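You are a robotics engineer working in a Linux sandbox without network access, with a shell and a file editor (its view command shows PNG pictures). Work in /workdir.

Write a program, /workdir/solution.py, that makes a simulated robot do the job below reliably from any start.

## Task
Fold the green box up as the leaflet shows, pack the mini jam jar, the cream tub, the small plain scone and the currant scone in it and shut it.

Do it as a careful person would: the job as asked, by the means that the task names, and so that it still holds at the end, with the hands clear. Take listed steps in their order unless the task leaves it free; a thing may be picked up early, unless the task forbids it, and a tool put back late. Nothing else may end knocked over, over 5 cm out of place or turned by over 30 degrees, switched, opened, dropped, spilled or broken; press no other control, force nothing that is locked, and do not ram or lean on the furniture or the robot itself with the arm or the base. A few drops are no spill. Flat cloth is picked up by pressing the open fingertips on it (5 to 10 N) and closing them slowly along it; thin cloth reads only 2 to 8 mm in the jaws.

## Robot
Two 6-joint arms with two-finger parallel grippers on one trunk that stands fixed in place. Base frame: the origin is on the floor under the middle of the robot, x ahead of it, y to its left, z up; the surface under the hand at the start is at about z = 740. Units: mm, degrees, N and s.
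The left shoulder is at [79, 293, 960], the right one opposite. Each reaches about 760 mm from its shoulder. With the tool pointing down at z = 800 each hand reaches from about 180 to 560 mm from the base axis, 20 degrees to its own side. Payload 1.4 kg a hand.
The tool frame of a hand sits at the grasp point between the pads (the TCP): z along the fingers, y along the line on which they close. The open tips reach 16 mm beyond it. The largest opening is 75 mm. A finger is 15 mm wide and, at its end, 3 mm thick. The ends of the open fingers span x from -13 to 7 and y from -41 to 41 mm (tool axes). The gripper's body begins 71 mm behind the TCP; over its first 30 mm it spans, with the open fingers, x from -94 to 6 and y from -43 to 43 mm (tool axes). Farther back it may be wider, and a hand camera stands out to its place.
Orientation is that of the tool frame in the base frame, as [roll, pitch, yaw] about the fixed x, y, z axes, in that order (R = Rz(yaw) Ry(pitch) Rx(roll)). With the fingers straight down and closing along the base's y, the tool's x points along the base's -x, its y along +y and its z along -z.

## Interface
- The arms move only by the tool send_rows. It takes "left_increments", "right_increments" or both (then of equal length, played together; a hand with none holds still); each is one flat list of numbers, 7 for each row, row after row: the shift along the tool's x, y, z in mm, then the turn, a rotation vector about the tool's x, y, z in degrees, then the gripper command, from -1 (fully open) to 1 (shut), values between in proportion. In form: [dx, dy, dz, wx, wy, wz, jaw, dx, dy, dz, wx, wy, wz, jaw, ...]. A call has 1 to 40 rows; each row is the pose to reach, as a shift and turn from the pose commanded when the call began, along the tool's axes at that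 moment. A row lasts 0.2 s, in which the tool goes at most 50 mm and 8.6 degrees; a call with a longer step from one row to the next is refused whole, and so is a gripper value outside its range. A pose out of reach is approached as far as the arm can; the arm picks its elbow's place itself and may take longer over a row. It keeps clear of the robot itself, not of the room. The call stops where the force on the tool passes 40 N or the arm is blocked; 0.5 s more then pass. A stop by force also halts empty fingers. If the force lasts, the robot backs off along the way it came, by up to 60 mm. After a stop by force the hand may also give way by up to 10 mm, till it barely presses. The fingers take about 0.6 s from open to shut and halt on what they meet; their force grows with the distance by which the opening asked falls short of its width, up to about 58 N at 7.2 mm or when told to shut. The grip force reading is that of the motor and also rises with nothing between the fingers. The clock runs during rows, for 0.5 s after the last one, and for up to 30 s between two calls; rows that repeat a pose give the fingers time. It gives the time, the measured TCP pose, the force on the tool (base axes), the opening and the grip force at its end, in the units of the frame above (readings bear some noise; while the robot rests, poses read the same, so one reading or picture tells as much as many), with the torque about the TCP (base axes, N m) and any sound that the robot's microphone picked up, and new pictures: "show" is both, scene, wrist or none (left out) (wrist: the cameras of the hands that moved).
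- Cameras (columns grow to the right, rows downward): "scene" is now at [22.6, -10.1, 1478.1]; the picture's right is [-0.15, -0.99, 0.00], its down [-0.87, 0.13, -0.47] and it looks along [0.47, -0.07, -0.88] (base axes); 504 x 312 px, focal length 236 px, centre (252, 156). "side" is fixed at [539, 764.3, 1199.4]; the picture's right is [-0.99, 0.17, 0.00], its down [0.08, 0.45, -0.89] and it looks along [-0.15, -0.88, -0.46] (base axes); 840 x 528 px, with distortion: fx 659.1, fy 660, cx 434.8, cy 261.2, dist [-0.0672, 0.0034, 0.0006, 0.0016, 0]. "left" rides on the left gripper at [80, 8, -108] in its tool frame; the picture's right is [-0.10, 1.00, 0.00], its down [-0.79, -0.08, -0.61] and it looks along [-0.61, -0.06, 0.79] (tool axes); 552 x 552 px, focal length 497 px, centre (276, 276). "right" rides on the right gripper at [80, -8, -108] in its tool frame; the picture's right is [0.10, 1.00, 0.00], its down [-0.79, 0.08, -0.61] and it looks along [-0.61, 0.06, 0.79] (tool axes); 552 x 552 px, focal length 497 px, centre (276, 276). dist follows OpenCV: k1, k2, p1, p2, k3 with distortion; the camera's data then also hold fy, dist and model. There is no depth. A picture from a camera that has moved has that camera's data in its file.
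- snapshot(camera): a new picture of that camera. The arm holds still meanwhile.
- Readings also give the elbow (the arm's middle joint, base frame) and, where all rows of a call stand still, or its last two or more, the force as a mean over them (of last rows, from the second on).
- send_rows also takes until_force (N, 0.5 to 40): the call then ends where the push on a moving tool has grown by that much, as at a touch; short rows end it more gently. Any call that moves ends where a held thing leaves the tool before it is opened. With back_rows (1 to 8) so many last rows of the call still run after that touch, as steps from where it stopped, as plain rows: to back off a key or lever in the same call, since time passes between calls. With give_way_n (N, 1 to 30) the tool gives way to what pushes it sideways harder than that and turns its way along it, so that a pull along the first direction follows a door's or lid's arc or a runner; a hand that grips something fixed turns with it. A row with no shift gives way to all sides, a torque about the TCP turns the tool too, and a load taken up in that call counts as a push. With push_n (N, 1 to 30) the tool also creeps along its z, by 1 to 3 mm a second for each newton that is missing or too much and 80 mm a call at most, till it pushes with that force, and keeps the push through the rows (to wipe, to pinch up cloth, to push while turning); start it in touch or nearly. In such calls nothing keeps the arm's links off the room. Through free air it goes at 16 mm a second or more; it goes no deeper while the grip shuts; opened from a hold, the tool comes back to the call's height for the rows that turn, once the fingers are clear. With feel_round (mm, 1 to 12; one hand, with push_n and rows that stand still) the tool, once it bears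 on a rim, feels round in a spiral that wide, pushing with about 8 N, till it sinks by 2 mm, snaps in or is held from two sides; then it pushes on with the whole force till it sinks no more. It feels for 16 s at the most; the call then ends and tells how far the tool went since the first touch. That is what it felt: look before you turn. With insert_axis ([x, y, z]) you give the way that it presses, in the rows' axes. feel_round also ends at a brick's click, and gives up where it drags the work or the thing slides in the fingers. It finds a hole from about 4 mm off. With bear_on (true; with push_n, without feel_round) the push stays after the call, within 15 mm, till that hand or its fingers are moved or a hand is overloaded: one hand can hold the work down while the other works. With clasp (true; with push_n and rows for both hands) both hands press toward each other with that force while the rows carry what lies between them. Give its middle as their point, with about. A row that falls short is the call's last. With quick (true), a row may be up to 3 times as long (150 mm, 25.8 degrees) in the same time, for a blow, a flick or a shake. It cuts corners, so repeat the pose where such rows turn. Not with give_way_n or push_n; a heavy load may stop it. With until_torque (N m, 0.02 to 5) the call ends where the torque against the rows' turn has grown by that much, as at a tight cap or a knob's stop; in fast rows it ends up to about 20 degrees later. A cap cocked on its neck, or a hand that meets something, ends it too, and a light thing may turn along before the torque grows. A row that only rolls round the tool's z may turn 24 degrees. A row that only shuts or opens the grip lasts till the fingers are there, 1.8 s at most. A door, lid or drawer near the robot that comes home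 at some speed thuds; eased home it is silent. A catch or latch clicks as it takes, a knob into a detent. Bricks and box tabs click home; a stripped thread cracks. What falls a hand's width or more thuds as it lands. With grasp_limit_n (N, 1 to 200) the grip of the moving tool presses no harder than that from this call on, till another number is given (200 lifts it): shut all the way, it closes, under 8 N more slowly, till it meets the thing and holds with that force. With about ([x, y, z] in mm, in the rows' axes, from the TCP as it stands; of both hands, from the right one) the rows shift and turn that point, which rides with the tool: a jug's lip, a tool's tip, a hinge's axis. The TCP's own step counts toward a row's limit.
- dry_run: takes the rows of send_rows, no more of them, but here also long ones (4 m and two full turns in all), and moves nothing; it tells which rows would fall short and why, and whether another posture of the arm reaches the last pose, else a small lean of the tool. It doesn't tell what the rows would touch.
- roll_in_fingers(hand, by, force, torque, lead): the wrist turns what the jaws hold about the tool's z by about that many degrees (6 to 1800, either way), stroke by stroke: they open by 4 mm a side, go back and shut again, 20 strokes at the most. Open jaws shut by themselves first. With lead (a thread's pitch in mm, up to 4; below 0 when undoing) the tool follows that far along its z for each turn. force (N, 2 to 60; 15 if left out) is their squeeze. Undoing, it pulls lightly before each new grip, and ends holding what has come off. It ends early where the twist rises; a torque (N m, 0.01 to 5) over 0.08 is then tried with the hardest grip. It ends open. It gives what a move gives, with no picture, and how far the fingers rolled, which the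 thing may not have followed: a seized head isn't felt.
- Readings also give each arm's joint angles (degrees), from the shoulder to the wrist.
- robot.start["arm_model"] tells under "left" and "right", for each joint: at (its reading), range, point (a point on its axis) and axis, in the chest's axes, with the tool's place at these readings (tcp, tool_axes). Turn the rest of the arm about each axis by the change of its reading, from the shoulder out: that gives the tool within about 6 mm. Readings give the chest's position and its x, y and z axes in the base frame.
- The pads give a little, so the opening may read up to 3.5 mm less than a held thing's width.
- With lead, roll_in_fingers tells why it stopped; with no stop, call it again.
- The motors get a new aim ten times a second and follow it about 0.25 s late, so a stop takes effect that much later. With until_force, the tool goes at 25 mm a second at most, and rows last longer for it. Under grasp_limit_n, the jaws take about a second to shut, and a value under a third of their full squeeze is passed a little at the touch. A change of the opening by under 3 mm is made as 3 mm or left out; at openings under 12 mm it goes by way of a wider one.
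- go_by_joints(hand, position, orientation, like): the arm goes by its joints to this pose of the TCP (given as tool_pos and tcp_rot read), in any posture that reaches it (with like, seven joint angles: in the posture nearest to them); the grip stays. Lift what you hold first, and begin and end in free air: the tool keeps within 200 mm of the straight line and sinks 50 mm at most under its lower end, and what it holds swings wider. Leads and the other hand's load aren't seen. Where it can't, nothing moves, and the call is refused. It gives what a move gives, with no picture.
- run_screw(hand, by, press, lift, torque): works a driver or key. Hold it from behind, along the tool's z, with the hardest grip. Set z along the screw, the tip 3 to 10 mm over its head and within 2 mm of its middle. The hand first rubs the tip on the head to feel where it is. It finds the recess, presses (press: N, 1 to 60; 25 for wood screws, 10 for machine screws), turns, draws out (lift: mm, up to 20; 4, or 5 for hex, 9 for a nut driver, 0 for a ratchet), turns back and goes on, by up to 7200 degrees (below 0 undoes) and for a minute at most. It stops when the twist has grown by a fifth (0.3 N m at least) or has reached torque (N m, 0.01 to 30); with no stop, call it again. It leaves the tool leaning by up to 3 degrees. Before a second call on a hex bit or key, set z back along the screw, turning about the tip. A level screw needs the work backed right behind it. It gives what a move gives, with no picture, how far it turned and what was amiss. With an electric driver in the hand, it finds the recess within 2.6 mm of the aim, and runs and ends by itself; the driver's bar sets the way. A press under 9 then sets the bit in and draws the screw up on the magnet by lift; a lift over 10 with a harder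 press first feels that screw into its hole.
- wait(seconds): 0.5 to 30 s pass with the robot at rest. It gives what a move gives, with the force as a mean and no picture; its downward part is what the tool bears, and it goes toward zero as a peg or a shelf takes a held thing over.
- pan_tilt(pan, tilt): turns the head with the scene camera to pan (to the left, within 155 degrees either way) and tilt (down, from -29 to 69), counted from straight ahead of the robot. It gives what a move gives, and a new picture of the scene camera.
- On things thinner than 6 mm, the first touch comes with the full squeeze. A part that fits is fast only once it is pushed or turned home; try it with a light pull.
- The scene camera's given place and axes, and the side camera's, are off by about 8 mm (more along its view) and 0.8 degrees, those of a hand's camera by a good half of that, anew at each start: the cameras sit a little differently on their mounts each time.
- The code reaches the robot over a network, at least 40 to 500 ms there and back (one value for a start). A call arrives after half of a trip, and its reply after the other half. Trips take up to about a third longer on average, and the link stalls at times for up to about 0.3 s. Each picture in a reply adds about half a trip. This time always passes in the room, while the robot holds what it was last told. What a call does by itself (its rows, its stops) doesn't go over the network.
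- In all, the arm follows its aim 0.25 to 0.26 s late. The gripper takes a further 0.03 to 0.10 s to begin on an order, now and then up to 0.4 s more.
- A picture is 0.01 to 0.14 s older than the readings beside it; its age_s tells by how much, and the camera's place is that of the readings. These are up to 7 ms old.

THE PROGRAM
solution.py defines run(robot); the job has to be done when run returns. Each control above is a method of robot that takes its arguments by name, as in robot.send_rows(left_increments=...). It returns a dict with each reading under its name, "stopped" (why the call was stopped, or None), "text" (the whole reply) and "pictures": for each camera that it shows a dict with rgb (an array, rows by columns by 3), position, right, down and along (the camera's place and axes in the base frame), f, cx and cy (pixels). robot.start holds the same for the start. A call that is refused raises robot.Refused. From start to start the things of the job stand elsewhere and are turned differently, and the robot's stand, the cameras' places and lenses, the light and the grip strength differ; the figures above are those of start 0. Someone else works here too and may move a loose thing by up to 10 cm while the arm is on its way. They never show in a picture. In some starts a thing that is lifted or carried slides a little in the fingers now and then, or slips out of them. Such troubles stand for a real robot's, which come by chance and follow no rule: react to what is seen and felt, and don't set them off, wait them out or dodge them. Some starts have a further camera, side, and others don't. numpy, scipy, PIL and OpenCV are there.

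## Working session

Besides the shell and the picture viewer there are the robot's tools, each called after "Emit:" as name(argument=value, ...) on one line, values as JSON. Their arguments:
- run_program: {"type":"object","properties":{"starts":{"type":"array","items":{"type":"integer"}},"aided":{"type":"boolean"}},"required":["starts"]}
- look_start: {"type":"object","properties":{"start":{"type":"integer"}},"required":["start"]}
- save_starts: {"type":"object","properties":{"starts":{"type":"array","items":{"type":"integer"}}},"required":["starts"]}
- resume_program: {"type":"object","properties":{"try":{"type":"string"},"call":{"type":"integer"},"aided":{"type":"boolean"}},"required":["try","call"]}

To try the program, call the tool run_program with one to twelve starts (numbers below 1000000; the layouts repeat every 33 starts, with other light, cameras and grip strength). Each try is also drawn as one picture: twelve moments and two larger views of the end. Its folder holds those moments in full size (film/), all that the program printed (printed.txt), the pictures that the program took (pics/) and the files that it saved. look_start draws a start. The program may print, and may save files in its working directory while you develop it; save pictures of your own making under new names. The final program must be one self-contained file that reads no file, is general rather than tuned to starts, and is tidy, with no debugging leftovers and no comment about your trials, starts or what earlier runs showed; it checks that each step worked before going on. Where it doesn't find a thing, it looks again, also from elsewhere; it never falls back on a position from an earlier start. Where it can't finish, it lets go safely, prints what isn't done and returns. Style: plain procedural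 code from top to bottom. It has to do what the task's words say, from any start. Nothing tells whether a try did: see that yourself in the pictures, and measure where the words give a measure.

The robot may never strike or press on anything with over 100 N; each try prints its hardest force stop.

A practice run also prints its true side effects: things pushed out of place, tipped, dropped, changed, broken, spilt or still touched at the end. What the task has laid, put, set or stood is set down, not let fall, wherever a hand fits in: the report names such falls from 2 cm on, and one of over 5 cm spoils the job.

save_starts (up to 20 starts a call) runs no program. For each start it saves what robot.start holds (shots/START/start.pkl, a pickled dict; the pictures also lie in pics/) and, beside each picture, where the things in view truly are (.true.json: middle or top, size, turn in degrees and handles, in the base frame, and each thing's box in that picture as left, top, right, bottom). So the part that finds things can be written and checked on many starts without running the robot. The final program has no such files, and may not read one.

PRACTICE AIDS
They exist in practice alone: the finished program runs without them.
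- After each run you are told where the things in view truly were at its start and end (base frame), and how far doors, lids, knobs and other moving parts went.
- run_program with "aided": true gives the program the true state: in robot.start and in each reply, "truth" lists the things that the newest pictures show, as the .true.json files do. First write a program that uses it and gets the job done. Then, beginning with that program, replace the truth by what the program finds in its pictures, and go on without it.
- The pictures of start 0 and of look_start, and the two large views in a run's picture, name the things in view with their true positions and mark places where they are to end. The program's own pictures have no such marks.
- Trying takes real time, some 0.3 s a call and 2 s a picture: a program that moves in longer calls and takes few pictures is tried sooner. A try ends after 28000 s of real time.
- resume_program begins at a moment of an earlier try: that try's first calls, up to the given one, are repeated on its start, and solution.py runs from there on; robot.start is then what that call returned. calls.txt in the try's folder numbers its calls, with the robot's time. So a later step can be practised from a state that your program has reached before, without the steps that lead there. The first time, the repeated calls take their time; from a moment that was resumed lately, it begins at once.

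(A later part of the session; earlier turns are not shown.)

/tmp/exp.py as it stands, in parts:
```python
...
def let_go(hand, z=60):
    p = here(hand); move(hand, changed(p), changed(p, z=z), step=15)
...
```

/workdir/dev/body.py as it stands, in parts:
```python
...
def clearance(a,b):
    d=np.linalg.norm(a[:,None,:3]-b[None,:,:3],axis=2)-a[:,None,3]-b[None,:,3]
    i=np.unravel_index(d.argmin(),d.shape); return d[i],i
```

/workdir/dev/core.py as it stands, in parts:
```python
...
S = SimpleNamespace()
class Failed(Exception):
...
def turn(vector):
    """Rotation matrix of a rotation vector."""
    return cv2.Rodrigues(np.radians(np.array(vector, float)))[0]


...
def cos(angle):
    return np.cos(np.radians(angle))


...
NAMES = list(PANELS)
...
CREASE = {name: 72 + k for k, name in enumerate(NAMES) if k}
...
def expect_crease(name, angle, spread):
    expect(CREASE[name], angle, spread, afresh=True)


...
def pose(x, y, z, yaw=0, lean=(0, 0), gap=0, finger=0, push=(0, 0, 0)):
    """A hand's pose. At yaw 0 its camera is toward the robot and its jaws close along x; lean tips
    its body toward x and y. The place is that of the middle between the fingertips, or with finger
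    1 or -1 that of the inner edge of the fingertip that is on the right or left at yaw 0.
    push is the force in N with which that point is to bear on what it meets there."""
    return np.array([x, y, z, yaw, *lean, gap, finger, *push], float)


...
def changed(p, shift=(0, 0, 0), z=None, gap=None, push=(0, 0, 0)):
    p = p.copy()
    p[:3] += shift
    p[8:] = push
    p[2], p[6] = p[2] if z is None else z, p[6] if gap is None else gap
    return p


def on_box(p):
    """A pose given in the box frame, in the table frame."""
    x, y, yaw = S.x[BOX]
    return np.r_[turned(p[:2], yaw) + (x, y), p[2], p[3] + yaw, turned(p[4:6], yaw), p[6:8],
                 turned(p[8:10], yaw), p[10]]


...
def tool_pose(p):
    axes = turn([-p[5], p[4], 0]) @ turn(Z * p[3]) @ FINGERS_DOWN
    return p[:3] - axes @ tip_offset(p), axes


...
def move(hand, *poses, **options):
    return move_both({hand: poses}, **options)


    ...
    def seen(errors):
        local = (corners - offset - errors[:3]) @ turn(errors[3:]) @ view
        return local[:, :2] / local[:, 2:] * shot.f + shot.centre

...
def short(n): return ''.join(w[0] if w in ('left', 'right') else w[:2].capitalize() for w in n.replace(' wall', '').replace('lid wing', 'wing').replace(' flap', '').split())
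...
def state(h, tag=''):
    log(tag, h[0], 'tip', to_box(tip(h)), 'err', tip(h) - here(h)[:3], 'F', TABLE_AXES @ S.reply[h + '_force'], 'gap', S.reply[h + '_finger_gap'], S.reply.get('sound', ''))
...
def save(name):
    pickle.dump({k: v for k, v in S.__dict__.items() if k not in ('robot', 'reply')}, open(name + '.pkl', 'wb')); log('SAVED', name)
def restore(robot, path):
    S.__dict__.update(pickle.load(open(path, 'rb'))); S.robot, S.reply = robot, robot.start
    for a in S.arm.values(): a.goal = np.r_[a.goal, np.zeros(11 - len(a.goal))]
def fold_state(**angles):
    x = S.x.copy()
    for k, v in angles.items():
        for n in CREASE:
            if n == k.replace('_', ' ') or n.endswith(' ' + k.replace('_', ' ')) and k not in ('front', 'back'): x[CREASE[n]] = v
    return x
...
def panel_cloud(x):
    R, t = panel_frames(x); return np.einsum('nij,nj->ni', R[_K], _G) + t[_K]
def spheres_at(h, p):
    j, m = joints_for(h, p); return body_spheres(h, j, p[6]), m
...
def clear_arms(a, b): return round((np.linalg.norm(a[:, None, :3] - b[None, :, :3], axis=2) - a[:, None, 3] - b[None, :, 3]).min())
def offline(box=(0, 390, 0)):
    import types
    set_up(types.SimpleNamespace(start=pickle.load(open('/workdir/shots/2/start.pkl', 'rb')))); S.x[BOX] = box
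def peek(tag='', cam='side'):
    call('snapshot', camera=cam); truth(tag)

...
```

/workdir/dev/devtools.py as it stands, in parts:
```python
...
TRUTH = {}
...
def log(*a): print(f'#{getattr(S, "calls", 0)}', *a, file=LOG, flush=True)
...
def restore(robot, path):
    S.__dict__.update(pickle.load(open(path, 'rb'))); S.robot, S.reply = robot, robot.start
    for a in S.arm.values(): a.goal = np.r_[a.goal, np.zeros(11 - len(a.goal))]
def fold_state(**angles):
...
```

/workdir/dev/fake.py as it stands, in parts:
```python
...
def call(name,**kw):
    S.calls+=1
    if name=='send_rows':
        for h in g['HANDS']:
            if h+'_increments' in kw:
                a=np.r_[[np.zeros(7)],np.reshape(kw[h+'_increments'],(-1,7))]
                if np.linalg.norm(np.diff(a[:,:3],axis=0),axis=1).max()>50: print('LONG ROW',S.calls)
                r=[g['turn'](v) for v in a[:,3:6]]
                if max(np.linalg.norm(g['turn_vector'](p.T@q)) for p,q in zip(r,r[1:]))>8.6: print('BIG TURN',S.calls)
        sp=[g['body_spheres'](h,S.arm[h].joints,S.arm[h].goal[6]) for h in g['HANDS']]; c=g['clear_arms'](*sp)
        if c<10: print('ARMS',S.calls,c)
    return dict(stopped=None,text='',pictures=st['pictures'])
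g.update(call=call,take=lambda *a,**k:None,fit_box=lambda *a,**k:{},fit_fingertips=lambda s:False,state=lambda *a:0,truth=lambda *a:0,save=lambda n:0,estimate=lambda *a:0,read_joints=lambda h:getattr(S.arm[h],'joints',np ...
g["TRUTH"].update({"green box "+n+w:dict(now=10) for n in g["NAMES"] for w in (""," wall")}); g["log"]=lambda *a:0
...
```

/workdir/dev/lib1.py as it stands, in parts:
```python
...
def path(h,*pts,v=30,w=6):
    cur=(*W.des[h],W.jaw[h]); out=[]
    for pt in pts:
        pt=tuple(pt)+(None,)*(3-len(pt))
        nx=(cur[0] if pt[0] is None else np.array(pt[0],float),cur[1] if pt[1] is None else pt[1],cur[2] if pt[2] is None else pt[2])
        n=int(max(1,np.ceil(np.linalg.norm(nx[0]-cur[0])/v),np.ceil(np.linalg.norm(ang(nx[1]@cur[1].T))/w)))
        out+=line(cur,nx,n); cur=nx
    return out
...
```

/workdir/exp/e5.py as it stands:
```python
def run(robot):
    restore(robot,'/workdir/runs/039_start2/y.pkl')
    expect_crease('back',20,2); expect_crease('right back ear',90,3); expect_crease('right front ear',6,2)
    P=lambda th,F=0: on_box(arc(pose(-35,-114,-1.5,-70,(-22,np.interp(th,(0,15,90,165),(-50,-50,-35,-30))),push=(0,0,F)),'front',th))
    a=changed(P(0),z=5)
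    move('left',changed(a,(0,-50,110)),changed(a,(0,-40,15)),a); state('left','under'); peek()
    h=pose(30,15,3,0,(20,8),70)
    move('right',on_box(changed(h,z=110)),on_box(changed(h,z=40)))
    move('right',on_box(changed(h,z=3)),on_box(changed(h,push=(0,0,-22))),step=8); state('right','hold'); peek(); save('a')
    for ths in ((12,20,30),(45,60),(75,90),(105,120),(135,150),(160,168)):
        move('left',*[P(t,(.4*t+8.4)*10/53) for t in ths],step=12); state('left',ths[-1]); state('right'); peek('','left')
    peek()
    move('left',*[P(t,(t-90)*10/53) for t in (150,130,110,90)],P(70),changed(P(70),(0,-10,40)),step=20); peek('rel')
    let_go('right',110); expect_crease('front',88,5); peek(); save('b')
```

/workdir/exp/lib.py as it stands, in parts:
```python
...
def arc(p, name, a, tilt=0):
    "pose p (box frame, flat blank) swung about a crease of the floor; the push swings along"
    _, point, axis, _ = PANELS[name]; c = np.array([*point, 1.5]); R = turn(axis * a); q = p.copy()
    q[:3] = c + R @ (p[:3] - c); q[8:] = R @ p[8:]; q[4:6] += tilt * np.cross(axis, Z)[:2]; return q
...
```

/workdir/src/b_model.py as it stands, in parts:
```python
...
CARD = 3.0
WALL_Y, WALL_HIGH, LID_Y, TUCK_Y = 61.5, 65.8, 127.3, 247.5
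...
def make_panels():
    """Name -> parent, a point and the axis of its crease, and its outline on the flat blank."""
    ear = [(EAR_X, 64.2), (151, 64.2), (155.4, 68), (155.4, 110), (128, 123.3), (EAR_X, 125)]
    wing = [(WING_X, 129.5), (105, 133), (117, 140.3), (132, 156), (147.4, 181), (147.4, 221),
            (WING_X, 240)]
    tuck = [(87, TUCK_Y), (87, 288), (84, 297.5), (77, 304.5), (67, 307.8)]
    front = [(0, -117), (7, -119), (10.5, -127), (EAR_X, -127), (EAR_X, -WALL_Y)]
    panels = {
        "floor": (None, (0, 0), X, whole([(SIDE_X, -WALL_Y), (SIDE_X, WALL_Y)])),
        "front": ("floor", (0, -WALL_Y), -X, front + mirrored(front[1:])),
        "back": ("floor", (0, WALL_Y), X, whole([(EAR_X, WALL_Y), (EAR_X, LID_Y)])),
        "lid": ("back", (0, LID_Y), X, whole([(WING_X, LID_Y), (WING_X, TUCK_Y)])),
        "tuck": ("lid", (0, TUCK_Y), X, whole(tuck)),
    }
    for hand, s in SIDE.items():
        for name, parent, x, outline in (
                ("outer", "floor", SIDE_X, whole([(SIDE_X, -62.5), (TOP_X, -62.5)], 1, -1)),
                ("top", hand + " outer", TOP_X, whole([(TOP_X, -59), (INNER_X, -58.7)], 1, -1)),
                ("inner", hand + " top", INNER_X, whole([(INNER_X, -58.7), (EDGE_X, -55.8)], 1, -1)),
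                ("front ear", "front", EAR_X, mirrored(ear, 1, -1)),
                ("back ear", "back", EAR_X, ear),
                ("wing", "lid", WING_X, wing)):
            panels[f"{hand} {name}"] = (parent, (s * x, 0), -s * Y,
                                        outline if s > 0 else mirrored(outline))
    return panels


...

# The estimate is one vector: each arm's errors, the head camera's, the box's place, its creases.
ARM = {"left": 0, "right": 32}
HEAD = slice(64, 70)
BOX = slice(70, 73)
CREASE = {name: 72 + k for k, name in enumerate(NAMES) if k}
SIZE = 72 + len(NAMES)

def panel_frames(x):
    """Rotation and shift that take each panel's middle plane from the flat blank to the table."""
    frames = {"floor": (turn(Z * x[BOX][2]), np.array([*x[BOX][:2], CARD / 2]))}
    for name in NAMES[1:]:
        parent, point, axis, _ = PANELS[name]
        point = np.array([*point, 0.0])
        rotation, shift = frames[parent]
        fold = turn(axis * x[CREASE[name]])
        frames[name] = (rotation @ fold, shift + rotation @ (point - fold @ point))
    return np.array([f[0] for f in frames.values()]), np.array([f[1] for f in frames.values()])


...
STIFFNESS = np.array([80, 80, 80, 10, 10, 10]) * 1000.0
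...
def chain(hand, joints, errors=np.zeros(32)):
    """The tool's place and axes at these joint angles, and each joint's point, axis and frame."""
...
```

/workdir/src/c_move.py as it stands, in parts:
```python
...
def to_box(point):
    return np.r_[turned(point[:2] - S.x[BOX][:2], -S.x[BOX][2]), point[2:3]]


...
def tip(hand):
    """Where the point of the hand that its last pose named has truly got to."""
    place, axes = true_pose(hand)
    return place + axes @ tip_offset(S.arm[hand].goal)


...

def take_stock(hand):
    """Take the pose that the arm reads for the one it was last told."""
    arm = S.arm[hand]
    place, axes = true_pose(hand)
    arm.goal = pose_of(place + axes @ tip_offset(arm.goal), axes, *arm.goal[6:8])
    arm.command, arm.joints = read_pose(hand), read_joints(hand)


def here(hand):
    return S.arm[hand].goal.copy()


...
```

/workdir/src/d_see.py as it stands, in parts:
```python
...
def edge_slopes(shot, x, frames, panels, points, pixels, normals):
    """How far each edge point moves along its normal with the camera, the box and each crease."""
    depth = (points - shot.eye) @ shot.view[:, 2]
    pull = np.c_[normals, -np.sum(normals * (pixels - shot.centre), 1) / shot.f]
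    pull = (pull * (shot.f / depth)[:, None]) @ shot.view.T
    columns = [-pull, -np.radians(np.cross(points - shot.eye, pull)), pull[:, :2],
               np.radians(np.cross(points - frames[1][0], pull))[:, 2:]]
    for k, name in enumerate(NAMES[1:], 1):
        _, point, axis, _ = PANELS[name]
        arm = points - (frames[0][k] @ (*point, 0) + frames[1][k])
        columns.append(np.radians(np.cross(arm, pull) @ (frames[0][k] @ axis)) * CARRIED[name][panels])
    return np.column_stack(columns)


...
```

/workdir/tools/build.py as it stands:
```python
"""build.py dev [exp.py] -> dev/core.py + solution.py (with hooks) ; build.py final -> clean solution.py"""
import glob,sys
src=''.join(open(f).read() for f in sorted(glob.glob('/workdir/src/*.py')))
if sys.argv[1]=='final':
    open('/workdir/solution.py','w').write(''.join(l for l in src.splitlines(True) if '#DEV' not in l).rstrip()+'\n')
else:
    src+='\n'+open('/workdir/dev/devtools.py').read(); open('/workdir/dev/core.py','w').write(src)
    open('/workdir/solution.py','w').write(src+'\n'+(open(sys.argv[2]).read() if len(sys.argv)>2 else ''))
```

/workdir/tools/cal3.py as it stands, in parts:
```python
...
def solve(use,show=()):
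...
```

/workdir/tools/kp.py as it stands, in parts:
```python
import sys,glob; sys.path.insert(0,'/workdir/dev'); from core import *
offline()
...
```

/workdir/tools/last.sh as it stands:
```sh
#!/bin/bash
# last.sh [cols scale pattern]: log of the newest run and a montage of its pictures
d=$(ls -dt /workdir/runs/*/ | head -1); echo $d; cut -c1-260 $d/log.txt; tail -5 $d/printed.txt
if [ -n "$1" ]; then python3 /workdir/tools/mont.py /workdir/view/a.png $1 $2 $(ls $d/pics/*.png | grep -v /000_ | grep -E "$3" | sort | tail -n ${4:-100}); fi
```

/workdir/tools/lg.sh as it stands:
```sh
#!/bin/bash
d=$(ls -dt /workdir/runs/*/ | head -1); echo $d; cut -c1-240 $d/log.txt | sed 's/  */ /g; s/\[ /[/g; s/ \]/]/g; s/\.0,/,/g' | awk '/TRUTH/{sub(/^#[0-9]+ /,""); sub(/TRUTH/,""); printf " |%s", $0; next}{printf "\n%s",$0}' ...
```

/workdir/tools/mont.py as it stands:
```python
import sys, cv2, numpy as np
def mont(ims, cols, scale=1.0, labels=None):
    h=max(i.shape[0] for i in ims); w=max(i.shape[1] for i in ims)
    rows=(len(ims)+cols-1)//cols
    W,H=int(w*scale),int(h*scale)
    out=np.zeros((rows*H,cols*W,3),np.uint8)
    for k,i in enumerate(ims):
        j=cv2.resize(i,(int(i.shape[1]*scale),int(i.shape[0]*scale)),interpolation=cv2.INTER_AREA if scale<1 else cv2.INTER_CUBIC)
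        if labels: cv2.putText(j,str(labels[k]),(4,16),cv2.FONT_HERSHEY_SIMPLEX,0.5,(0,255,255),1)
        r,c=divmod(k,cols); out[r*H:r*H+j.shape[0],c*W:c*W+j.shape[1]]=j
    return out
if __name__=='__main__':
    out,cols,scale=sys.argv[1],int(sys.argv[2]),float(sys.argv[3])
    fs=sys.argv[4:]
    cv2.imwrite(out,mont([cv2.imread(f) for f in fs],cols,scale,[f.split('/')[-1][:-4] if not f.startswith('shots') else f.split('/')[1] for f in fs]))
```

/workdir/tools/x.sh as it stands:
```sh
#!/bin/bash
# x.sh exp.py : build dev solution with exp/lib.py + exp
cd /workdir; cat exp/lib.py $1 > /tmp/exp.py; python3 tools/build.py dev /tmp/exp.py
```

```bash
cd /workdir; cat >> dev/devtools.py <<'E'
from scipy.spatial import ConvexHull
def _hull(v): return ConvexHull(np.array(v, float)).equations
def _box(x, y, z): return _hull([(a, b, c) for a in x for b in y for c in z])
_FINGER = {'tip': _hull([(x, y, z) for z, xs, t in ((16, (-4, 7.5), 2.5), (-8, (-26, 7.5), 6.5)) for x in xs for y in (0, t)]),
           'finger': _hull([(x, y, z) for z, xs, t in ((-8, (-26, 7.5), 6.5), (-29, (-45, 7.5), 15)) for x in xs for y in (0, t)]),
           'root': _hull([(x, y, z) for z, xs, t in ((-29, (-45, 7.5), 15), (-50, (-93, 7.5), 23), (-66, (-93, 7.5), 23)) for x in xs for y in (0, t)])}
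_BODY = {'plate': _box((-94, 7), (-43, 43), (-80, -66)), 'motor': _box((-70, -12), (-29, 29), (-200, -80)), 'strut': _box((-12, 75), (-12, 12), (-120, -104)), 'camera': _box((70, 104), (-24, 24), (-127, -88))}
def grip_clear(p, x, skip=(), parts=None):
    "least distances of the gripper's parts to panels and table: list of (distance, part, panel)"
    place, axes = tool_pose(p); keep = ~np.isin(_K, [NAMES.index(s) for s in skip]); L = (panel_cloud(x)[keep] - place) @ axes; K = _K[keep]; out = []
    F = np.c_[L[:, 0], abs(L[:, 1]) - p[6] / 2, L[:, 2]]
    for group, Q in ((_FINGER, F), (_BODY, L)):
        for name, eq in group.items():
            d = (Q @ eq[:, :3].T + eq[:, 3]).max(1) - 1.5
            for k in np.unique(K[d < 30]): out.append((round(d[K == k].min()), name, short(NAMES[k])))
    for name, v in (('root', [(-93, s * (p[6] / 2 + 23), -50) for s in (-1, 1)]), ('plate', [(a, b, -66) for a in (-94, 7) for b in (-43, 43)]), ('camera', [(a, b, c) for a in (70, 104) for b in (-24, 24) for c in (-127, -88)])):
        out.append((round((place + np.array(v) @ axes.T)[:, 2].min()), name, 'table'))
    return sorted(out)
def platform_clear(sp):
    sp = sp[:-7]; d = np.c_[np.maximum(sp[:, 1] - 160, 0), np.maximum(np.maximum(85 - sp[:, 2], sp[:, 2] - 125), 0)]
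    return round((np.linalg.norm(d, axis=1) - sp[:, 3]).min())
def report(h, p, x, tag='', other=None, under=6):
    sp, m = spheres_at(h, p); seen = {}
    for d, part, panel in grip_clear(p, x):
        if d < under: seen.setdefault((part, panel), d)
    print(tag, f'j{m:.0f} pl{platform_clear(sp)}', '' if other is None else f'arm{clear_arms(sp, other)}', ' '.join(f'{a}/{b}:{d}' for (a, b), d in seen.items()))
E
tools/x.sh exp/e5.py; cat > /tmp/t.py <<'E'
import sys; sys.path.insert(0,'/workdir/dev')
from core import *
exec(open('/workdir/exp/lib.py').read())
offline((30,400,0))
h=on_box(pose(-30,15,3,0,(-15,8),70)); x=fold_state(back=17); x[CREASE['right back ear']]=90
report('left',h,x,'hold'); H=spheres_at('left',h)[0]
for yaw,l0 in ((60,(45,-25)),(30,(45,-25)),(90,(45,-25)),(60,(30,-32)),(90,(25,-35))):
  print(yaw,l0)
  for th in (10,30,60,90,120,165):
    x[CREASE['front']]=th; f=min(th/90,1)
    report('right',on_box(arc(pose(35,-114,-2.5,yaw,np.array(l0)*(1-f)+f*np.array((25,-30))),'front',th)),x,th,H)
E
python3 /tmp/t.py
```

```text
hold j33 pl165  tip/Fl:-2
60 (45, -25)
10 j14 pl45 arm84 camera/table:-4 tip/Fr:-3 finger/Fr:3
30 j17 pl37 arm74 tip/Fr:-4 finger/Fr:1
60 j24 pl39 arm56 tip/Fr:-4 finger/Fr:3
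90 j32 pl60 arm35 tip/Fr:-1
120 j37 pl87 arm26 tip/Fr:0
165 j41 pl114 arm20 tip/Fr:0
30 (45, -25)
10 j15 pl31 arm89 camera/table:-3 tip/Fr:-3 finger/Fr:2
30 j17 pl10 arm80 tip/Fr:-4 finger/Fr:0
60 j24 pl8 arm66 tip/Fr:-3 finger/Fr:4
90 j33 pl29 arm52 tip/Fr:-3
120 j37 pl56 arm51 tip/Fr:0
165 j42 pl85 arm31 tip/Fr:0
90 (45, -25)
10 j11 pl24 arm91 camera/table:-3 tip/Fr:-3 finger/Fr:2
30 j14 pl37 arm81 tip/Fr:-4 finger/Fr:1
60 j21 pl61 arm63 tip/Fr:-3 finger/Fr:3
90 j30 pl85 arm38 tip/Fr:0
120 j34 pl105 arm22 tip/Fr:1
165 j38 pl113 arm20 tip/Fr:-1
60 (30, -32)
10 j18 pl30 arm69 tip/Fr:-3 finger/Fr:5
30 j20 pl21 arm62 tip/Fr:-4 finger/Fr:4
60 j26 pl34 arm50 tip/Fr:-3 finger/Fr:4
90 j32 pl60 arm35 tip/Fr:-1
120 j37 pl87 arm26 tip/Fr:0
165 j41 pl114 arm20 tip/Fr:0
90 (25, -35)
10 j19 pl6 arm78 tip/Fr:-3 finger/Fr:5
30 j21 pl24 arm71 tip/Fr:-4 finger/Fr:4
60 j24 pl54 arm56 tip/Fr:-2 finger/Fr:5
90 j30 pl85 arm38 tip/Fr:0
120 j34 pl105 arm22 tip/Fr:1
165 j38 pl113 arm20 tip/Fr:-1
```

```bash
cd /workdir; cat > exp/e5.py <<'E'
def run(robot):
    restore(robot,'/workdir/runs/039_start2/y.pkl')
    expect_crease('back',20,2); expect_crease('right back ear',90,3); expect_crease('right front ear',6,2)
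    P=lambda th,F=0: on_box(arc(pose(35,-113,-2.5,65,np.array((36,-29))+min(th/90,1)*np.array((-11,-1)),push=(0,0,F)),'front',th))
    a=changed(P(0),z=4)
    move('right',changed(a,(30,-20,130)),changed(a,(20,-25,50)),changed(a,(10,-15,15)),a); state('right','under'); peek()
    h=pose(-30,15,3,0,(-15,8),70)
    move('left',on_box(changed(h,z=110)),on_box(changed(h,z=40)))
    move('left',on_box(changed(h,z=3)),on_box(changed(h,push=(0,0,-22))),step=8); state('left','hold'); peek(); save('a')
    for ths in ((12,20,30),(45,60),(75,90),(105,120),(135,150),(160,168)):
        move('right',*[P(t,(.4*t+8.4)*10/53) for t in ths],step=12); state('right',ths[-1]); peek('','right')
    peek()
    move('right',*[P(t,(t-90)*10/53) for t in (150,130,110,90)],P(70),changed(P(70),(0,-10,40)),step=20); peek('rel')
    let_go('left',110); expect_crease('front',88,5); peek(); save('b')
E
tools/x.sh exp/e5.py && python3 dev/fake.py
```

```text
fake ok 131
```

Emit:
resume_program(try="039_start2", call=109, aided=true)

```text
start 2: the program ran to its end; ended at 219 s after 22 calls; force stops 0; side effects: none; picture: runs/042_start2/film.png
truly, at the start (base frame, mm): green box middle [388.0, -44.0, 742.0], turned -90.0 degrees; mini jam jar middle [568.0, -282.0, 761.0], turned -25.0 degrees; green box inside top [392.0, -44.0, 743.0], turned -90.0 degrees; cream tub middle [515.0, -431.0, 757.0], turned -10.0 degrees; small plain scone middle [658.0, 192.0, 758.0], turned 87.0 degrees; currant scone middle [363.0, 282.0, 758.0], turned 44.0 degrees; green box right front ear middle [295.0, -171.0, 742.0], turned to -0.0 degrees (shut 90.0, open 0.0); green box left front ear middle [295.0, 84.0, 742.0], turned to -0.0 degrees (shut 90.0, open 0.0); green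 box right outer wall middle [389.0, -180.0, 742.0], turned to 0.0 degrees (shut 90.0, open 0.0); green box right wall top middle [389.0, -216.0, 742.0], turned to -0.0 degrees (shut 90.0, open 0.0); green box right inner wall middle [389.0, -252.0, 742.0], turned to -0.0 degrees (shut 90.0, open 0.0); green box front wall middle [294.0, -44.0, 742.0], turned to -0.0 degrees (shut 90.0, open 0.0); green box left outer wall middle [388.0, 93.0, 742.0], turned to 0.0 degrees (shut 90.0, open 0.0); green box right back ear middle [482.0, -171.0, 742.0], turned to -0.0 degrees (shut 90.0, open 0.0); green box left wall top middle [388.0, 129.0, 742.0], turned to -0.0 degrees (shut 90.0, open 0.0); green box left inner wall middle [388.0, 165.0, 742.0], turned to -0.0 degrees (shut 90.0, open 0.0)
truly, at the end (base frame, mm): green box middle [409.0, -30.0, 761.0], turned -89.0 degrees; mini jam jar middle [579.0, -227.0, 761.0], turned -31.0 degrees; green box inside top [413.0, -30.0, 761.0], turned -89.0 degrees; cream tub middle [515.0, -431.0, 757.0], turned -10.0 degrees; small plain scone middle [658.0, 192.0, 758.0], turned 87.0 degrees; currant scone middle [363.0, 282.0, 758.0], turned 44.0 degrees; green box front wall middle [332.0, -31.0, 807.0], turned to 37.6 degrees (shut 90.0, open 0.0); green box right front ear middle [336.0, -158.0, 808.0], turned to 5.8 degrees (shut 90.0, open 0.0); green box left front ear middle [331.0, 97.0, 806.0], turned to 0.0 degrees (shut 90.0, open 0.0); green box left outer wall middle [407.0, 107.0, 761.0], turned to 0.5 degrees (shut 90.0, open 0.0); green box back wall middle [500.0, -29.0, 742.0], turned to 18.2 degrees (shut 90.0, open 0.0); green box right outer wall middle [410.0, -166.0, 761.0], turned to 0.1 degrees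 (shut 90.0, open 0.0); green box left wall top middle [407.0, 143.0, 761.0], turned to -0.0 degrees (shut 90.0, open 0.0); green box left back ear middle [498.0, 98.0, 742.0], turned to 0.0 degrees (shut 90.0, open 0.0); green box right back ear middle [500.0, -129.0, 769.0], turned to 89.5 degrees (shut 90.0, open 0.0); green box right wall top middle [410.0, -203.0, 761.0], turned to -0.0 degrees (shut 90.0, open 0.0)
truly, parts that move: green box right front ear turns from 90 (shut) to 0 (open) degrees: -0 at the start, -0 to 5.8 on the way, 5.8 at the end; green box left front ear turns from 90 (shut) to 0 (open) degrees: -0 at the start, -0 to -0 on the way, 0 at the end; green box right outer wall turns from 90 (shut) to 0 (open) degrees: 0 at the start, 0 to 0.1 on the way, 0.1 at the end; green box right wall top turns from 90 (shut) to 0 (open) degrees: -0 at the start, -0 to -0 on the way, -0 at the end; green box right inner wall turns from 90 (shut) to 0 (open) degrees: -0 at the start, -0 to -0 on the way, -0 at the end; green box front wall turns from 90 (shut) to 0 (open) degrees: -0 at the start, -0 to 64.1 on the way, 37.6 at the end; green box left outer wall turns from 90 (shut) to 0 (open) degrees: 0 at the start, 0 to 0.6 on the way, 0.5 at the end; green box right back ear turns from 90 (shut) to 0 (open) degrees: -0 at the start, -0 to 89.5 on the way, 89.5 at the end
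```

```bash
cd /workdir; tools/lg.sh; tools/last.sh 2 0.8 'side' 4 >/dev/null
```

```text
/workdir/runs/042_start2/
#110 under r tip [35.1 -114.3 4.2] err [0. -1.3 0.2] F [2.8 -4.5 6.3] gap 0.0  | rFrEa=6 (29, 405, 762, -1, 19)
#113 hold l tip [-31.6 15.8 10.2] err [-1.6 0.8 7.2] F [0.6 -0.6 27.6] gap 69.3  | Ba=18 Fr=21 rBaEa=90 rFrEa=6 (30, 405, 741, 0, 0)
#114 SAVED a
#115 30 r tip [36.4 -111.8 22.3] err [1.3 -3.7 -1.5] F [0.9 -0.9 -2.5] gap 0.0  | Ba=18 Fr=24 rBaEa=90 rFrEa=6 (30, 405, 741, 0, 0)
#117 60 r tip [34.4 -82.5 52.9] err [-0.5 8.2 8.8] F [2.7 -6.8 -3.4] gap 0.0  | Ba=18 Fr=64 rBaEa=90 rFrEa=6 (30, 405, 741, 0, 0)
#119 90 r tip [27.1 -16.6 89.3] err [-7.4 49. 36.3] F [1.6 -2.9 -0.3] gap 0.0  | Ba=18 Fr=38 rBaEa=90 rFrEa=6 (30, 405, 741, 0, 0)
#121 120 r tip [41.8 -2.8 64.8] err [7.2 36.4 16.7] F [1.4 -3.9 0.6] gap 0.0  | Ba=18 Fr=38 rBaEa=90 rFrEa=6 (30, 405, 741, 0, 0)
#123 150 r tip [60.4 -23.4 11.] err [25.4 -4.8 -19.7] F [1.1 -1.7 1.2] gap 0.0  | Ba=18 Fr=38 rBaEa=90 rFrEa=6 (30, 405, 741, 0, 0)
#125 168 r tip [61.5 -26.5 5.2] err [26.4 -14.8 -10.9] F [5.1 -8.3 23.3] gap 0.0  | Ba=18 Fr=38 rBaEa=90 rFrEa=6 (30, 405, 741, 0, 0) | Ba=18 Fr=38 rBaEa=90 rFrEa=6 (30, 405, 741, 0, 0) |rel  Ba=18 Fr=38 rBaEa=90 rFrEa=6 (30, 405, 741, 0, 0) | Ba=18 Fr=38 rBaEa=90 rFrEa=6 (30, 409, 761, 1, 18)
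#131 SAVED b
```

```bash
cd /workdir
python3 - <<'E'
p='/workdir/src/b_model.py'; s=open(p).read()
s=s.replace('"floor": (None, (0, 0), X,','"floor": (None, (0, WALL_Y), -X,')
s=s.replace('''# The estimate is one vector: each arm's errors, the head camera's, the box's place, its creases.''','''# The estimate is one vector: each arm's errors, the head camera's, the box's place, its creases.
# The floor's "crease" is its tilt against the table: the blank can rock back on its lid.''')
s=s.replace('CREASE = {name: 72 + k for k, name in enumerate(NAMES) if k}\nSIZE = 72 + len(NAMES)','CREASE = {name: 73 + k for k, name in enumerate(NAMES)}\nSIZE = 73 + len(NAMES)')
s=s.replace('''    frames = {"floor": (turn(Z * x[BOX][2]), np.array([*x[BOX][:2], CARD / 2]))}
    for name in NAMES[1:]:''','''    frames = {None: (turn(Z * x[BOX][2]), np.array([*x[BOX][:2], CARD / 2]))}
    for name in NAMES:''')
s=s.replace('''    return np.array([f[0] for f in frames.values()]), np.array([f[1] for f in frames.values()])''','''    return np.array([frames[name][0] for name in NAMES]), np.array([frames[name][1] for name in NAMES])''')
open(p,'w').write(s)
p='/workdir/src/d_see.py'; s=open(p).read()
s=s.replace('np.radians(np.cross(points - frames[1][0], pull))[:, 2:]]\n    for k, name in enumerate(NAMES[1:], 1):','np.radians(np.cross(points - (*x[BOX][:2], 0), pull))[:, 2:]]\n    for k, name in enumerate(NAMES):')
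open(p,'w').write(s)
p='/workdir/dev/devtools.py'; s=open(p).read()
s=s.replace("    for a in S.arm.values(): a.goal","    if len(S.x) < SIZE: S.x = np.insert(S.x, 73, 0); S.cov = np.insert(np.insert(S.cov, 73, 0, 0), 73, 0, 1)\n    for a in S.arm.values(): a.goal")
s+='''
def cheat(h=None, off=(0, 0)):
    "set the estimate from the truth"
    peek('cheat'); b = TRUTH['green box']; rock = b['tilt']
    S.x[BOX] = (-b['centre'][1] + off[0], b['centre'][0] - 61.5 * (1 - cos(rock)) + off[1], b['yaw'] + 90); S.x[CREASE['floor']] = rock
    for n, t in TRUTH.items():
        k = n[10:].replace(' wall top', ' top').replace(' wall', '').replace('lid wing', 'wing').replace(' flap', '').replace('lid tuck', 'tuck')
        if 'now' in t and k in CREASE: S.x[CREASE[k]] = t['now']
        elif 'now' in t: log('UNKNOWN', n)
'''
open(p,'w').write(s)
p='/workdir/src/c_move.py'; s=open(p).read()
s=s.replace('''def take_stock(hand):''','''def lead(hand, poses, most=8, **options):
    """Take the hand through the poses against a load, with whatever further push, up to the most,
    keeps it on its way. Returns False where the robot ended a call early."""
    extra = np.zeros(3)
    for p in poses:
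        if not move(hand, changed(p, push=p[8:] + extra), **options):
            return False
        points, axes = chain(hand, S.arm[hand].joints)[2:4]
        slope = np.cross(axes, p[:3] - points)
        extra = extra + 0.6 * np.linalg.solve(slope.T @ (slope / STIFFNESS[:, None]), p[:3] - tip(hand))
        extra = extra * most / max(most, np.linalg.norm(extra))
        log("lead", to_box(p), "err", tip(hand) - p[:3], "push", here(hand)[8:])  #DEV
    return True


def take_stock(hand):''')
open(p,'w').write(s)
p='/workdir/dev/fake.py'; s=open(p).read()
s=s.replace("g.update(call=call,","g.update(call=call,cheat=lambda *a,**k:0,tip=lambda h:S.arm[h].goal[:3],")
s=s.replace("        if c<10: print('ARMS',S.calls,c)","        if c<10: print('ARMS',S.calls,c)\n        if min(map(g['platform_clear'],sp))<15: print('PLATFORM',S.calls,list(map(g['platform_clear'],sp)))")
open(p,'w').write(s)
E
cat > exp/e5.py <<'E'
def run(robot):
    restore(robot,'/workdir/runs/042_start2/b.pkl'); cheat()
    P=lambda th,F=0,r=45: on_box(arc(pose(35,-61.5-r,-2.5,65,np.array((36,-29))+min(th/90,1)*np.array((-11,-1)),push=(0,0,F)),'front',th))
    move('right',changed(here('right'),(20,-20,60)))
    h=pose(-30,15,3,0,(-15,8),70)
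    move('left',on_box(changed(h,z=40)))
    move('left',on_box(changed(h,z=3)),on_box(changed(h,push=(0,0,-22))),step=8); state('left','hold'); cheat()
    move('right',changed(P(30),(15,-35,50)),changed(P(30),(10,-25,0)))
    M=lambda t: 8*min(t-36,.4*t+8.4)
    lead('right',[P(t,M(t)/45) for t in range(42,170,14)],step=12); peek(); state('left')
    move('right',*[P(t,(t-90)*6/45) for t in (150,130,110,90)],P(70),changed(P(70),(0,-10,40)),step=20); peek('rel')
    let_go('left',110); cheat(); save('b')
E
tools/x.sh exp/e5.py && python3 dev/fake.py
```

```text
fake ok 149
```

Emit:
resume_program(try="042_start2", call=131, aided=true)

```text
start 2: the program ran to its end; ended at 251 s after 21 calls; force stops 0; side effects: none; picture: runs/043_start2/film.png
truly, at the start (base frame, mm): green box middle [388.0, -44.0, 742.0], turned -90.0 degrees; mini jam jar middle [568.0, -282.0, 761.0], turned -25.0 degrees; green box inside top [392.0, -44.0, 743.0], turned -90.0 degrees; cream tub middle [515.0, -431.0, 757.0], turned -10.0 degrees; small plain scone middle [658.0, 192.0, 758.0], turned 87.0 degrees; currant scone middle [363.0, 282.0, 758.0], turned 44.0 degrees; green box right front ear middle [295.0, -171.0, 742.0], turned to -0.0 degrees (shut 90.0, open 0.0); green box left front ear middle [295.0, 84.0, 742.0], turned to -0.0 degrees (shut 90.0, open 0.0); green box right outer wall middle [389.0, -180.0, 742.0], turned to 0.0 degrees (shut 90.0, open 0.0); green box right wall top middle [389.0, -216.0, 742.0], turned to -0.0 degrees (shut 90.0, open 0.0); green box right inner wall middle [389.0, -252.0, 742.0], turned to -0.0 degrees (shut 90.0, open 0.0); green box front wall middle [294.0, -44.0, 742.0], turned to -0.0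 degrees (shut 90.0, open 0.0); green box left outer wall middle [388.0, 93.0, 742.0], turned to 0.0 degrees (shut 90.0, open 0.0); green box right back ear middle [482.0, -171.0, 742.0], turned to -0.0 degrees (shut 90.0, open 0.0); green box left wall top middle [388.0, 129.0, 742.0], turned to -0.0 degrees (shut 90.0, open 0.0); green box left inner wall middle [388.0, 165.0, 742.0], turned to -0.0 degrees (shut 90.0, open 0.0)
truly, at the end (base frame, mm): green box middle [412.0, -30.0, 761.0], turned -88.0 degrees; mini jam jar middle [579.0, -227.0, 761.0], turned -31.0 degrees; green box inside top [416.0, -30.0, 761.0], turned -88.0 degrees; cream tub middle [515.0, -431.0, 757.0], turned -10.0 degrees; small plain scone middle [658.0, 192.0, 758.0], turned 87.0 degrees; currant scone middle [363.0, 282.0, 758.0], turned 44.0 degrees; green box front wall middle [343.0, -33.0, 812.0], turned to 53.6 degrees (shut 90.0, open 0.0); green box right front ear middle [351.0, -160.0, 811.0], turned to 5.9 degrees (shut 90.0, open 0.0); green box left front ear middle [339.0, 95.0, 811.0], turned to 0.0 degrees (shut 90.0, open 0.0); green box left outer wall middle [407.0, 106.0, 761.0], turned to 0.0 degrees (shut 90.0, open 0.0); green box back wall middle [503.0, -27.0, 742.0], turned to 18.4 degrees (shut 90.0, open 0.0); green box right outer wall middle [417.0, -167.0, 762.0], turned to 0.7 degrees (shut 90.0, open 0.0); green box left wall top middle [406.0, 143.0, 761.0], turned to -0.0 degrees (shut 90.0, open 0.0); green box left back ear middle [497.0, 100.0, 742.0], turned to 0.0 degrees (shut 90.0, open 0.0); green box right back ear middle [505.0, -127.0, 769.0], turned to 89.5 degrees (shut 90.0, open 0.0); green box right wall top middle [418.0,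 -203.0, 762.0], turned to -0.1 degrees (shut 90.0, open 0.0)
truly, parts that move: green box right front ear turns from 90 (shut) to 0 (open) degrees: -0 at the start, -0 to 5.9 on the way, 5.9 at the end; green box left front ear turns from 90 (shut) to 0 (open) degrees: -0 at the start, -0 to -0 on the way, 0 at the end; green box right outer wall turns from 90 (shut) to 0 (open) degrees: 0 at the start, 0 to 0.8 on the way, 0.7 at the end; green box right wall top turns from 90 (shut) to 0 (open) degrees: -0 at the start, -0.1 to -0 on the way, -0.1 at the end; green box right inner wall turns from 90 (shut) to 0 (open) degrees: -0 at the start, -0 to -0 on the way, -0 at the end; green box front wall turns from 90 (shut) to 0 (open) degrees: -0 at the start, -0 to 101.1 on the way, 53.6 at the end; green box left outer wall turns from 90 (shut) to 0 (open) degrees: 0 at the start, 0 to 0.6 on the way, 0 at the end; green box right back ear turns from 90 (shut) to 0 (open) degrees: -0 at the start, -0 to 89.5 on the way, 89.5 at the end
```

```bash
cd /workdir; tools/lg.sh; tools/last.sh 2 0.8 'side' 4 >/dev/null
```

```text
/workdir/runs/043_start2/
 |cheat  Ba=18 Fr=38 rBaEa=90 rFrEa=6 (30, 409, 761, 1, 18)
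#135 hold l tip [-34.1 16. 10.1] err [-4.1 1. 7.1] F [1.3 0.2 27.4] gap 69.3  |cheat  Ba=18 Fr=38 rBaEa=90 rFrEa=6 (30, 405, 741, 0, 0)
#138 lead [35. -97.6 28.6] err [0.6 -10.9 -4.9] push [0. 0.7 0.8]
#139 lead [35. -90. 36.6] err [-1.4 12.5 11.5] push [-0.3 4.6 0.9]
#140 lead [35. -80.6 42.4] err [-2.9 19.3 10.4] push [-2.5 8.6 -4.]
#141 lead [35. -70.2 45.8] err [-3.4 15.2 7.1] push [-2.5 8.2 -4.8]
#142 lead [35. -59.2 46.6] err [-3.1 12.6 5.2] push [-1.8 6.8 -5.]
#143 lead [35. -48.4 44.7] err [-1.4 2.3 -0.6] push [-0.9 4.9 -5.2]
#144 lead [35. -38.3 40.3] err [5. -14.5 -12.1] push [-0.1 3.4 -6.]
#145 lead [35. -29.6 33.5] err [11.2 -24.8 -19.7] push [0.2 2.8 -7.2]
#146 lead [35. -22.8 24.8] err [13.2 -32.1 -21.3] push [-0.1 2.6 -8.7]
#147 lead [35. -18.3 14.8] err [13.3 -36.4 -11.6] push [-1.7 4. -12.6] | Ba=18 Fr=96 rBaEa=90 rFrEa=6 (30, 405, 741, 1, 0)
#148 l tip [-34.5 16.9 9.7] err [-4.2 1.4 6.7] F [0.3 -0.6 27.2] gap 69.3  |rel  Ba=18 Fr=54 rBaEa=90 rFrEa=6 rOu=1 (30, 408, 741, 2, 0) |cheat  Ba=18 Fr=54 rBaEa=90 rFrEa=6 (30, 412, 761, 2, 18)
#152 SAVED b
```

```bash
cd /workdir; python3 - <<'E'
p='/workdir/src/c_move.py'; s=open(p).read()
old=s[s.index('def lead('):s.index('def take_stock')]
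new='''def give(hand, way):
    """How many mm the point of the hand yields along a direction for each newton."""
    points, axes = chain(hand, S.arm[hand].joints)[2:4]
    return np.sum((np.cross(axes, here(hand)[:3] - points) @ way) ** 2 / STIFFNESS)


def sweep(hand, pose_at, start, end, rise=0.06, most=16, stride=13):
    """Push a panel round from one angle to another. The arm is soft, so it is told both the place
    and the push, which grows by the rise for each degree and by what the hand still lags.
    Returns the angle reached and the push."""
    angle, force = start, 0.0
    for _ in range(int((end - start) / stride) + 6):
        goal = min(angle + stride, end)
        p, way = pose_at(goal), (pose_at(goal + 0.5) - pose_at(goal - 0.5))[:3]
        pace = np.linalg.norm(way)
        way, force = way / pace, min(force + rise * (goal - angle), most)
        if not move(hand, changed(p, push=p[8:] + way * force), step=14):
            break
        lag = (p[:3] - tip(hand)) @ way
        log("sweep", round(goal), "lag", round(lag, 1), "force", round(force, 1), to_box(tip(hand)))  #DEV
        angle, force = goal - lag / pace, np.clip(force + lag / give(hand, way), 0, most)
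        if angle > end - 3:
            break
    return angle, force


'''
s=s.replace(old,new); open(p,'w').write(s)
E
cat > exp/e5.py <<'E'
def run(robot):
    restore(robot,'/workdir/runs/042_start2/b.pkl'); cheat()
    P=lambda th,F=0,r=47: on_box(arc(pose(35,-61.5-r,-2.5,65,np.array((36,-29))+min(th/90,1)*np.array((-11,-1)),push=(0,0,F)),'front',th))
    move('right',changed(here('right'),(20,-20,60)))
    h=pose(-30,15,3,0,(-15,8),70)
    move('left',on_box(changed(h,z=40)))
    move('left',on_box(changed(h,z=3)),on_box(changed(h,push=(0,0,-22))),step=8); state('left','hold'); cheat()
    move('right',changed(P(30),(15,-35,50)),changed(P(30),(10,-25,0)))
    a,F=sweep('right',P,25,168); peek(); state('left')
    move('right',*[P(t,F*(t-90)/80) for t in (150,130,110,90)],P(70),changed(P(70),(0,-10,40)),step=20); peek('rel')
    let_go('left',110); cheat(); save('b')
E
tools/x.sh exp/e5.py && python3 dev/fake.py
```

```text
fake ok 150
```

Emit:
resume_program(try="042_start2", call=131, aided=true)

```text
start 2: the program ran to its end; ended at 252 s after 23 calls; force stops 0; side effects: none; picture: runs/044_start2/film.png
truly, at the start (base frame, mm): green box middle [388.0, -44.0, 742.0], turned -90.0 degrees; mini jam jar middle [568.0, -282.0, 761.0], turned -25.0 degrees; green box inside top [392.0, -44.0, 743.0], turned -90.0 degrees; cream tub middle [515.0, -431.0, 757.0], turned -10.0 degrees; small plain scone middle [658.0, 192.0, 758.0], turned 87.0 degrees; currant scone middle [363.0, 282.0, 758.0], turned 44.0 degrees; green box right front ear middle [295.0, -171.0, 742.0], turned to -0.0 degrees (shut 90.0, open 0.0); green box left front ear middle [295.0, 84.0, 742.0], turned to -0.0 degrees (shut 90.0, open 0.0); green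 box right outer wall middle [389.0, -180.0, 742.0], turned to 0.0 degrees (shut 90.0, open 0.0); green box right wall top middle [389.0, -216.0, 742.0], turned to -0.0 degrees (shut 90.0, open 0.0); green box right inner wall middle [389.0, -252.0, 742.0], turned to -0.0 degrees (shut 90.0, open 0.0); green box front wall middle [294.0, -44.0, 742.0], turned to -0.0 degrees (shut 90.0, open 0.0); green box left outer wall middle [388.0, 93.0, 742.0], turned to 0.0 degrees (shut 90.0, open 0.0); green box right back ear middle [482.0, -171.0, 742.0], turned to -0.0 degrees (shut 90.0, open 0.0); green box left wall top middle [388.0, 129.0, 742.0], turned to -0.0 degrees (shut 90.0, open 0.0); green box left inner wall middle [388.0, 165.0, 742.0], turned to -0.0 degrees (shut 90.0, open 0.0)
truly, at the end (base frame, mm): green box middle [409.0, -30.0, 761.0], turned -89.0 degrees; mini jam jar middle [579.0, -227.0, 761.0], turned -31.0 degrees; green box inside top [414.0, -30.0, 762.0], turned -89.0 degrees; cream tub middle [515.0, -431.0, 757.0], turned -10.0 degrees; small plain scone middle [658.0, 192.0, 758.0], turned 87.0 degrees; currant scone middle [363.0, 282.0, 758.0], turned 44.0 degrees; green box front wall middle [361.0, -30.0, 812.0], turned to 88.3 degrees (shut 90.0, open 0.0); green box right front ear middle [346.0, -152.0, 816.0], turned to -36.7 degrees (shut 90.0, open 0.0); green box left front ear middle [343.0, 91.0, 816.0], turned to -36.7 degrees (shut 90.0, open 0.0); green box left outer wall middle [408.0, 107.0, 761.0], turned to 0.2 degrees (shut 90.0, open 0.0); green box back wall middle [501.0, -29.0, 742.0], turned to 18.5 degrees (shut 90.0, open 0.0); green box right outer wall middle [411.0, -166.0, 761.0], turned to 0.0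 degrees (shut 90.0, open 0.0); green box left wall top middle [407.0, 143.0, 762.0], turned to -0.0 degrees (shut 90.0, open 0.0); green box left back ear middle [498.0, 99.0, 742.0], turned to 0.0 degrees (shut 90.0, open 0.0); green box right back ear middle [501.0, -129.0, 769.0], turned to 89.5 degrees (shut 90.0, open 0.0); green box right wall top middle [412.0, -203.0, 761.0], turned to 1.2 degrees (shut 90.0, open 0.0)
truly, parts that move: green box right front ear turns from 90 (shut) to 0 (open) degrees: -0 at the start, -74.5 to 5.9 on the way, -36.7 at the end; green box left front ear turns from 90 (shut) to 0 (open) degrees: -0 at the start, -74.5 to -0 on the way, -36.7 at the end; green box right outer wall turns from 90 (shut) to 0 (open) degrees: 0 at the start, -0.3 to 0.1 on the way, 0 at the end; green box right wall top turns from 90 (shut) to 0 (open) degrees: -0 at the start, -0 to 1.2 on the way, 1.2 at the end; green box right inner wall turns from 90 (shut) to 0 (open) degrees: -0 at the start, -0 to -0 on the way, -0 at the end; green box front wall turns from 90 (shut) to 0 (open) degrees: -0 at the start, -0 to 160.2 on the way, 88.3 at the end; green box left outer wall turns from 90 (shut) to 0 (open) degrees: 0 at the start, 0 to 0.5 on the way, 0.2 at the end; green box right back ear turns from 90 (shut) to 0 (open) degrees: -0 at the start, -0 to 89.5 on the way, 89.5 at the end
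```

```bash
cd /workdir; tools/lg.sh; tools/last.sh 2 0.8 'side' 4 >/dev/null
```

```text
/workdir/runs/044_start2/
 |cheat  Ba=18 Fr=38 rBaEa=90 rFrEa=6 (30, 409, 761, 1, 18)
#135 hold l tip [-33.6 16.7 10.8] err [-3.6 1.6 7.8] F [0.4 -1.5 27.4] gap 69.3  |cheat  Ba=18 Fr=38 rBaEa=90 rFrEa=6 (30, 405, 741, 0, 0)
#138 sweep 38 lag 5.2 force 0.8 [34.2 -107.7 25.4]
#139 sweep 45 lag 1.5 force 2.2 [34.1 -101.8 33.1]
#140 sweep 56 lag -9.4 force 3.2 [33.9 -85.3 45.7]
#141 sweep 80 lag -6.7 force 2.9 [34. -67.9 52.5]
#142 sweep 101 lag 3.6 force 2.8 [32.8 -60. 46.6]
#143 sweep 110 lag 0.6 force 4.3 [33.2 -49.9 46.5]
#144 sweep 122 lag -1.0 force 5.2 [33.4 -38.1 44.3]
#145 sweep 137 lag -1.5 force 5.6 [33.3 -27.1 38.]
#146 sweep 151 lag 3.8 force 5.4 [33.2 -21.4 32.7]
#147 sweep 160 lag 6.1 force 9.5 [33.8 -18.5 28.5]
#148 sweep 165 lag 6.2 force 14.2 [34.3 -15.8 24.4]
#149 sweep 168 lag 1.9 force 16 [35. -13.6 18.] | Ba=18 Fr=160 lFrEa=-74 rBaEa=90 rFrEa=-74 rTo=1 (30, 406, 741, 1, 0)
#150 l tip [-34.1 16.7 9.8] err [-3.9 1.2 6.8] F [1.7 0.3 26.2] gap 69.3  |rel  Ba=18 Fr=88 lFrEa=-37 rBaEa=90 rFrEa=-37 (30, 406, 741, 1, 0) |cheat  Ba=18 Fr=88 lFrEa=-37 rBaEa=90 rFrEa=-37 rTo=1 (30, 409, 761, 1, 19)
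#154 SAVED b
```

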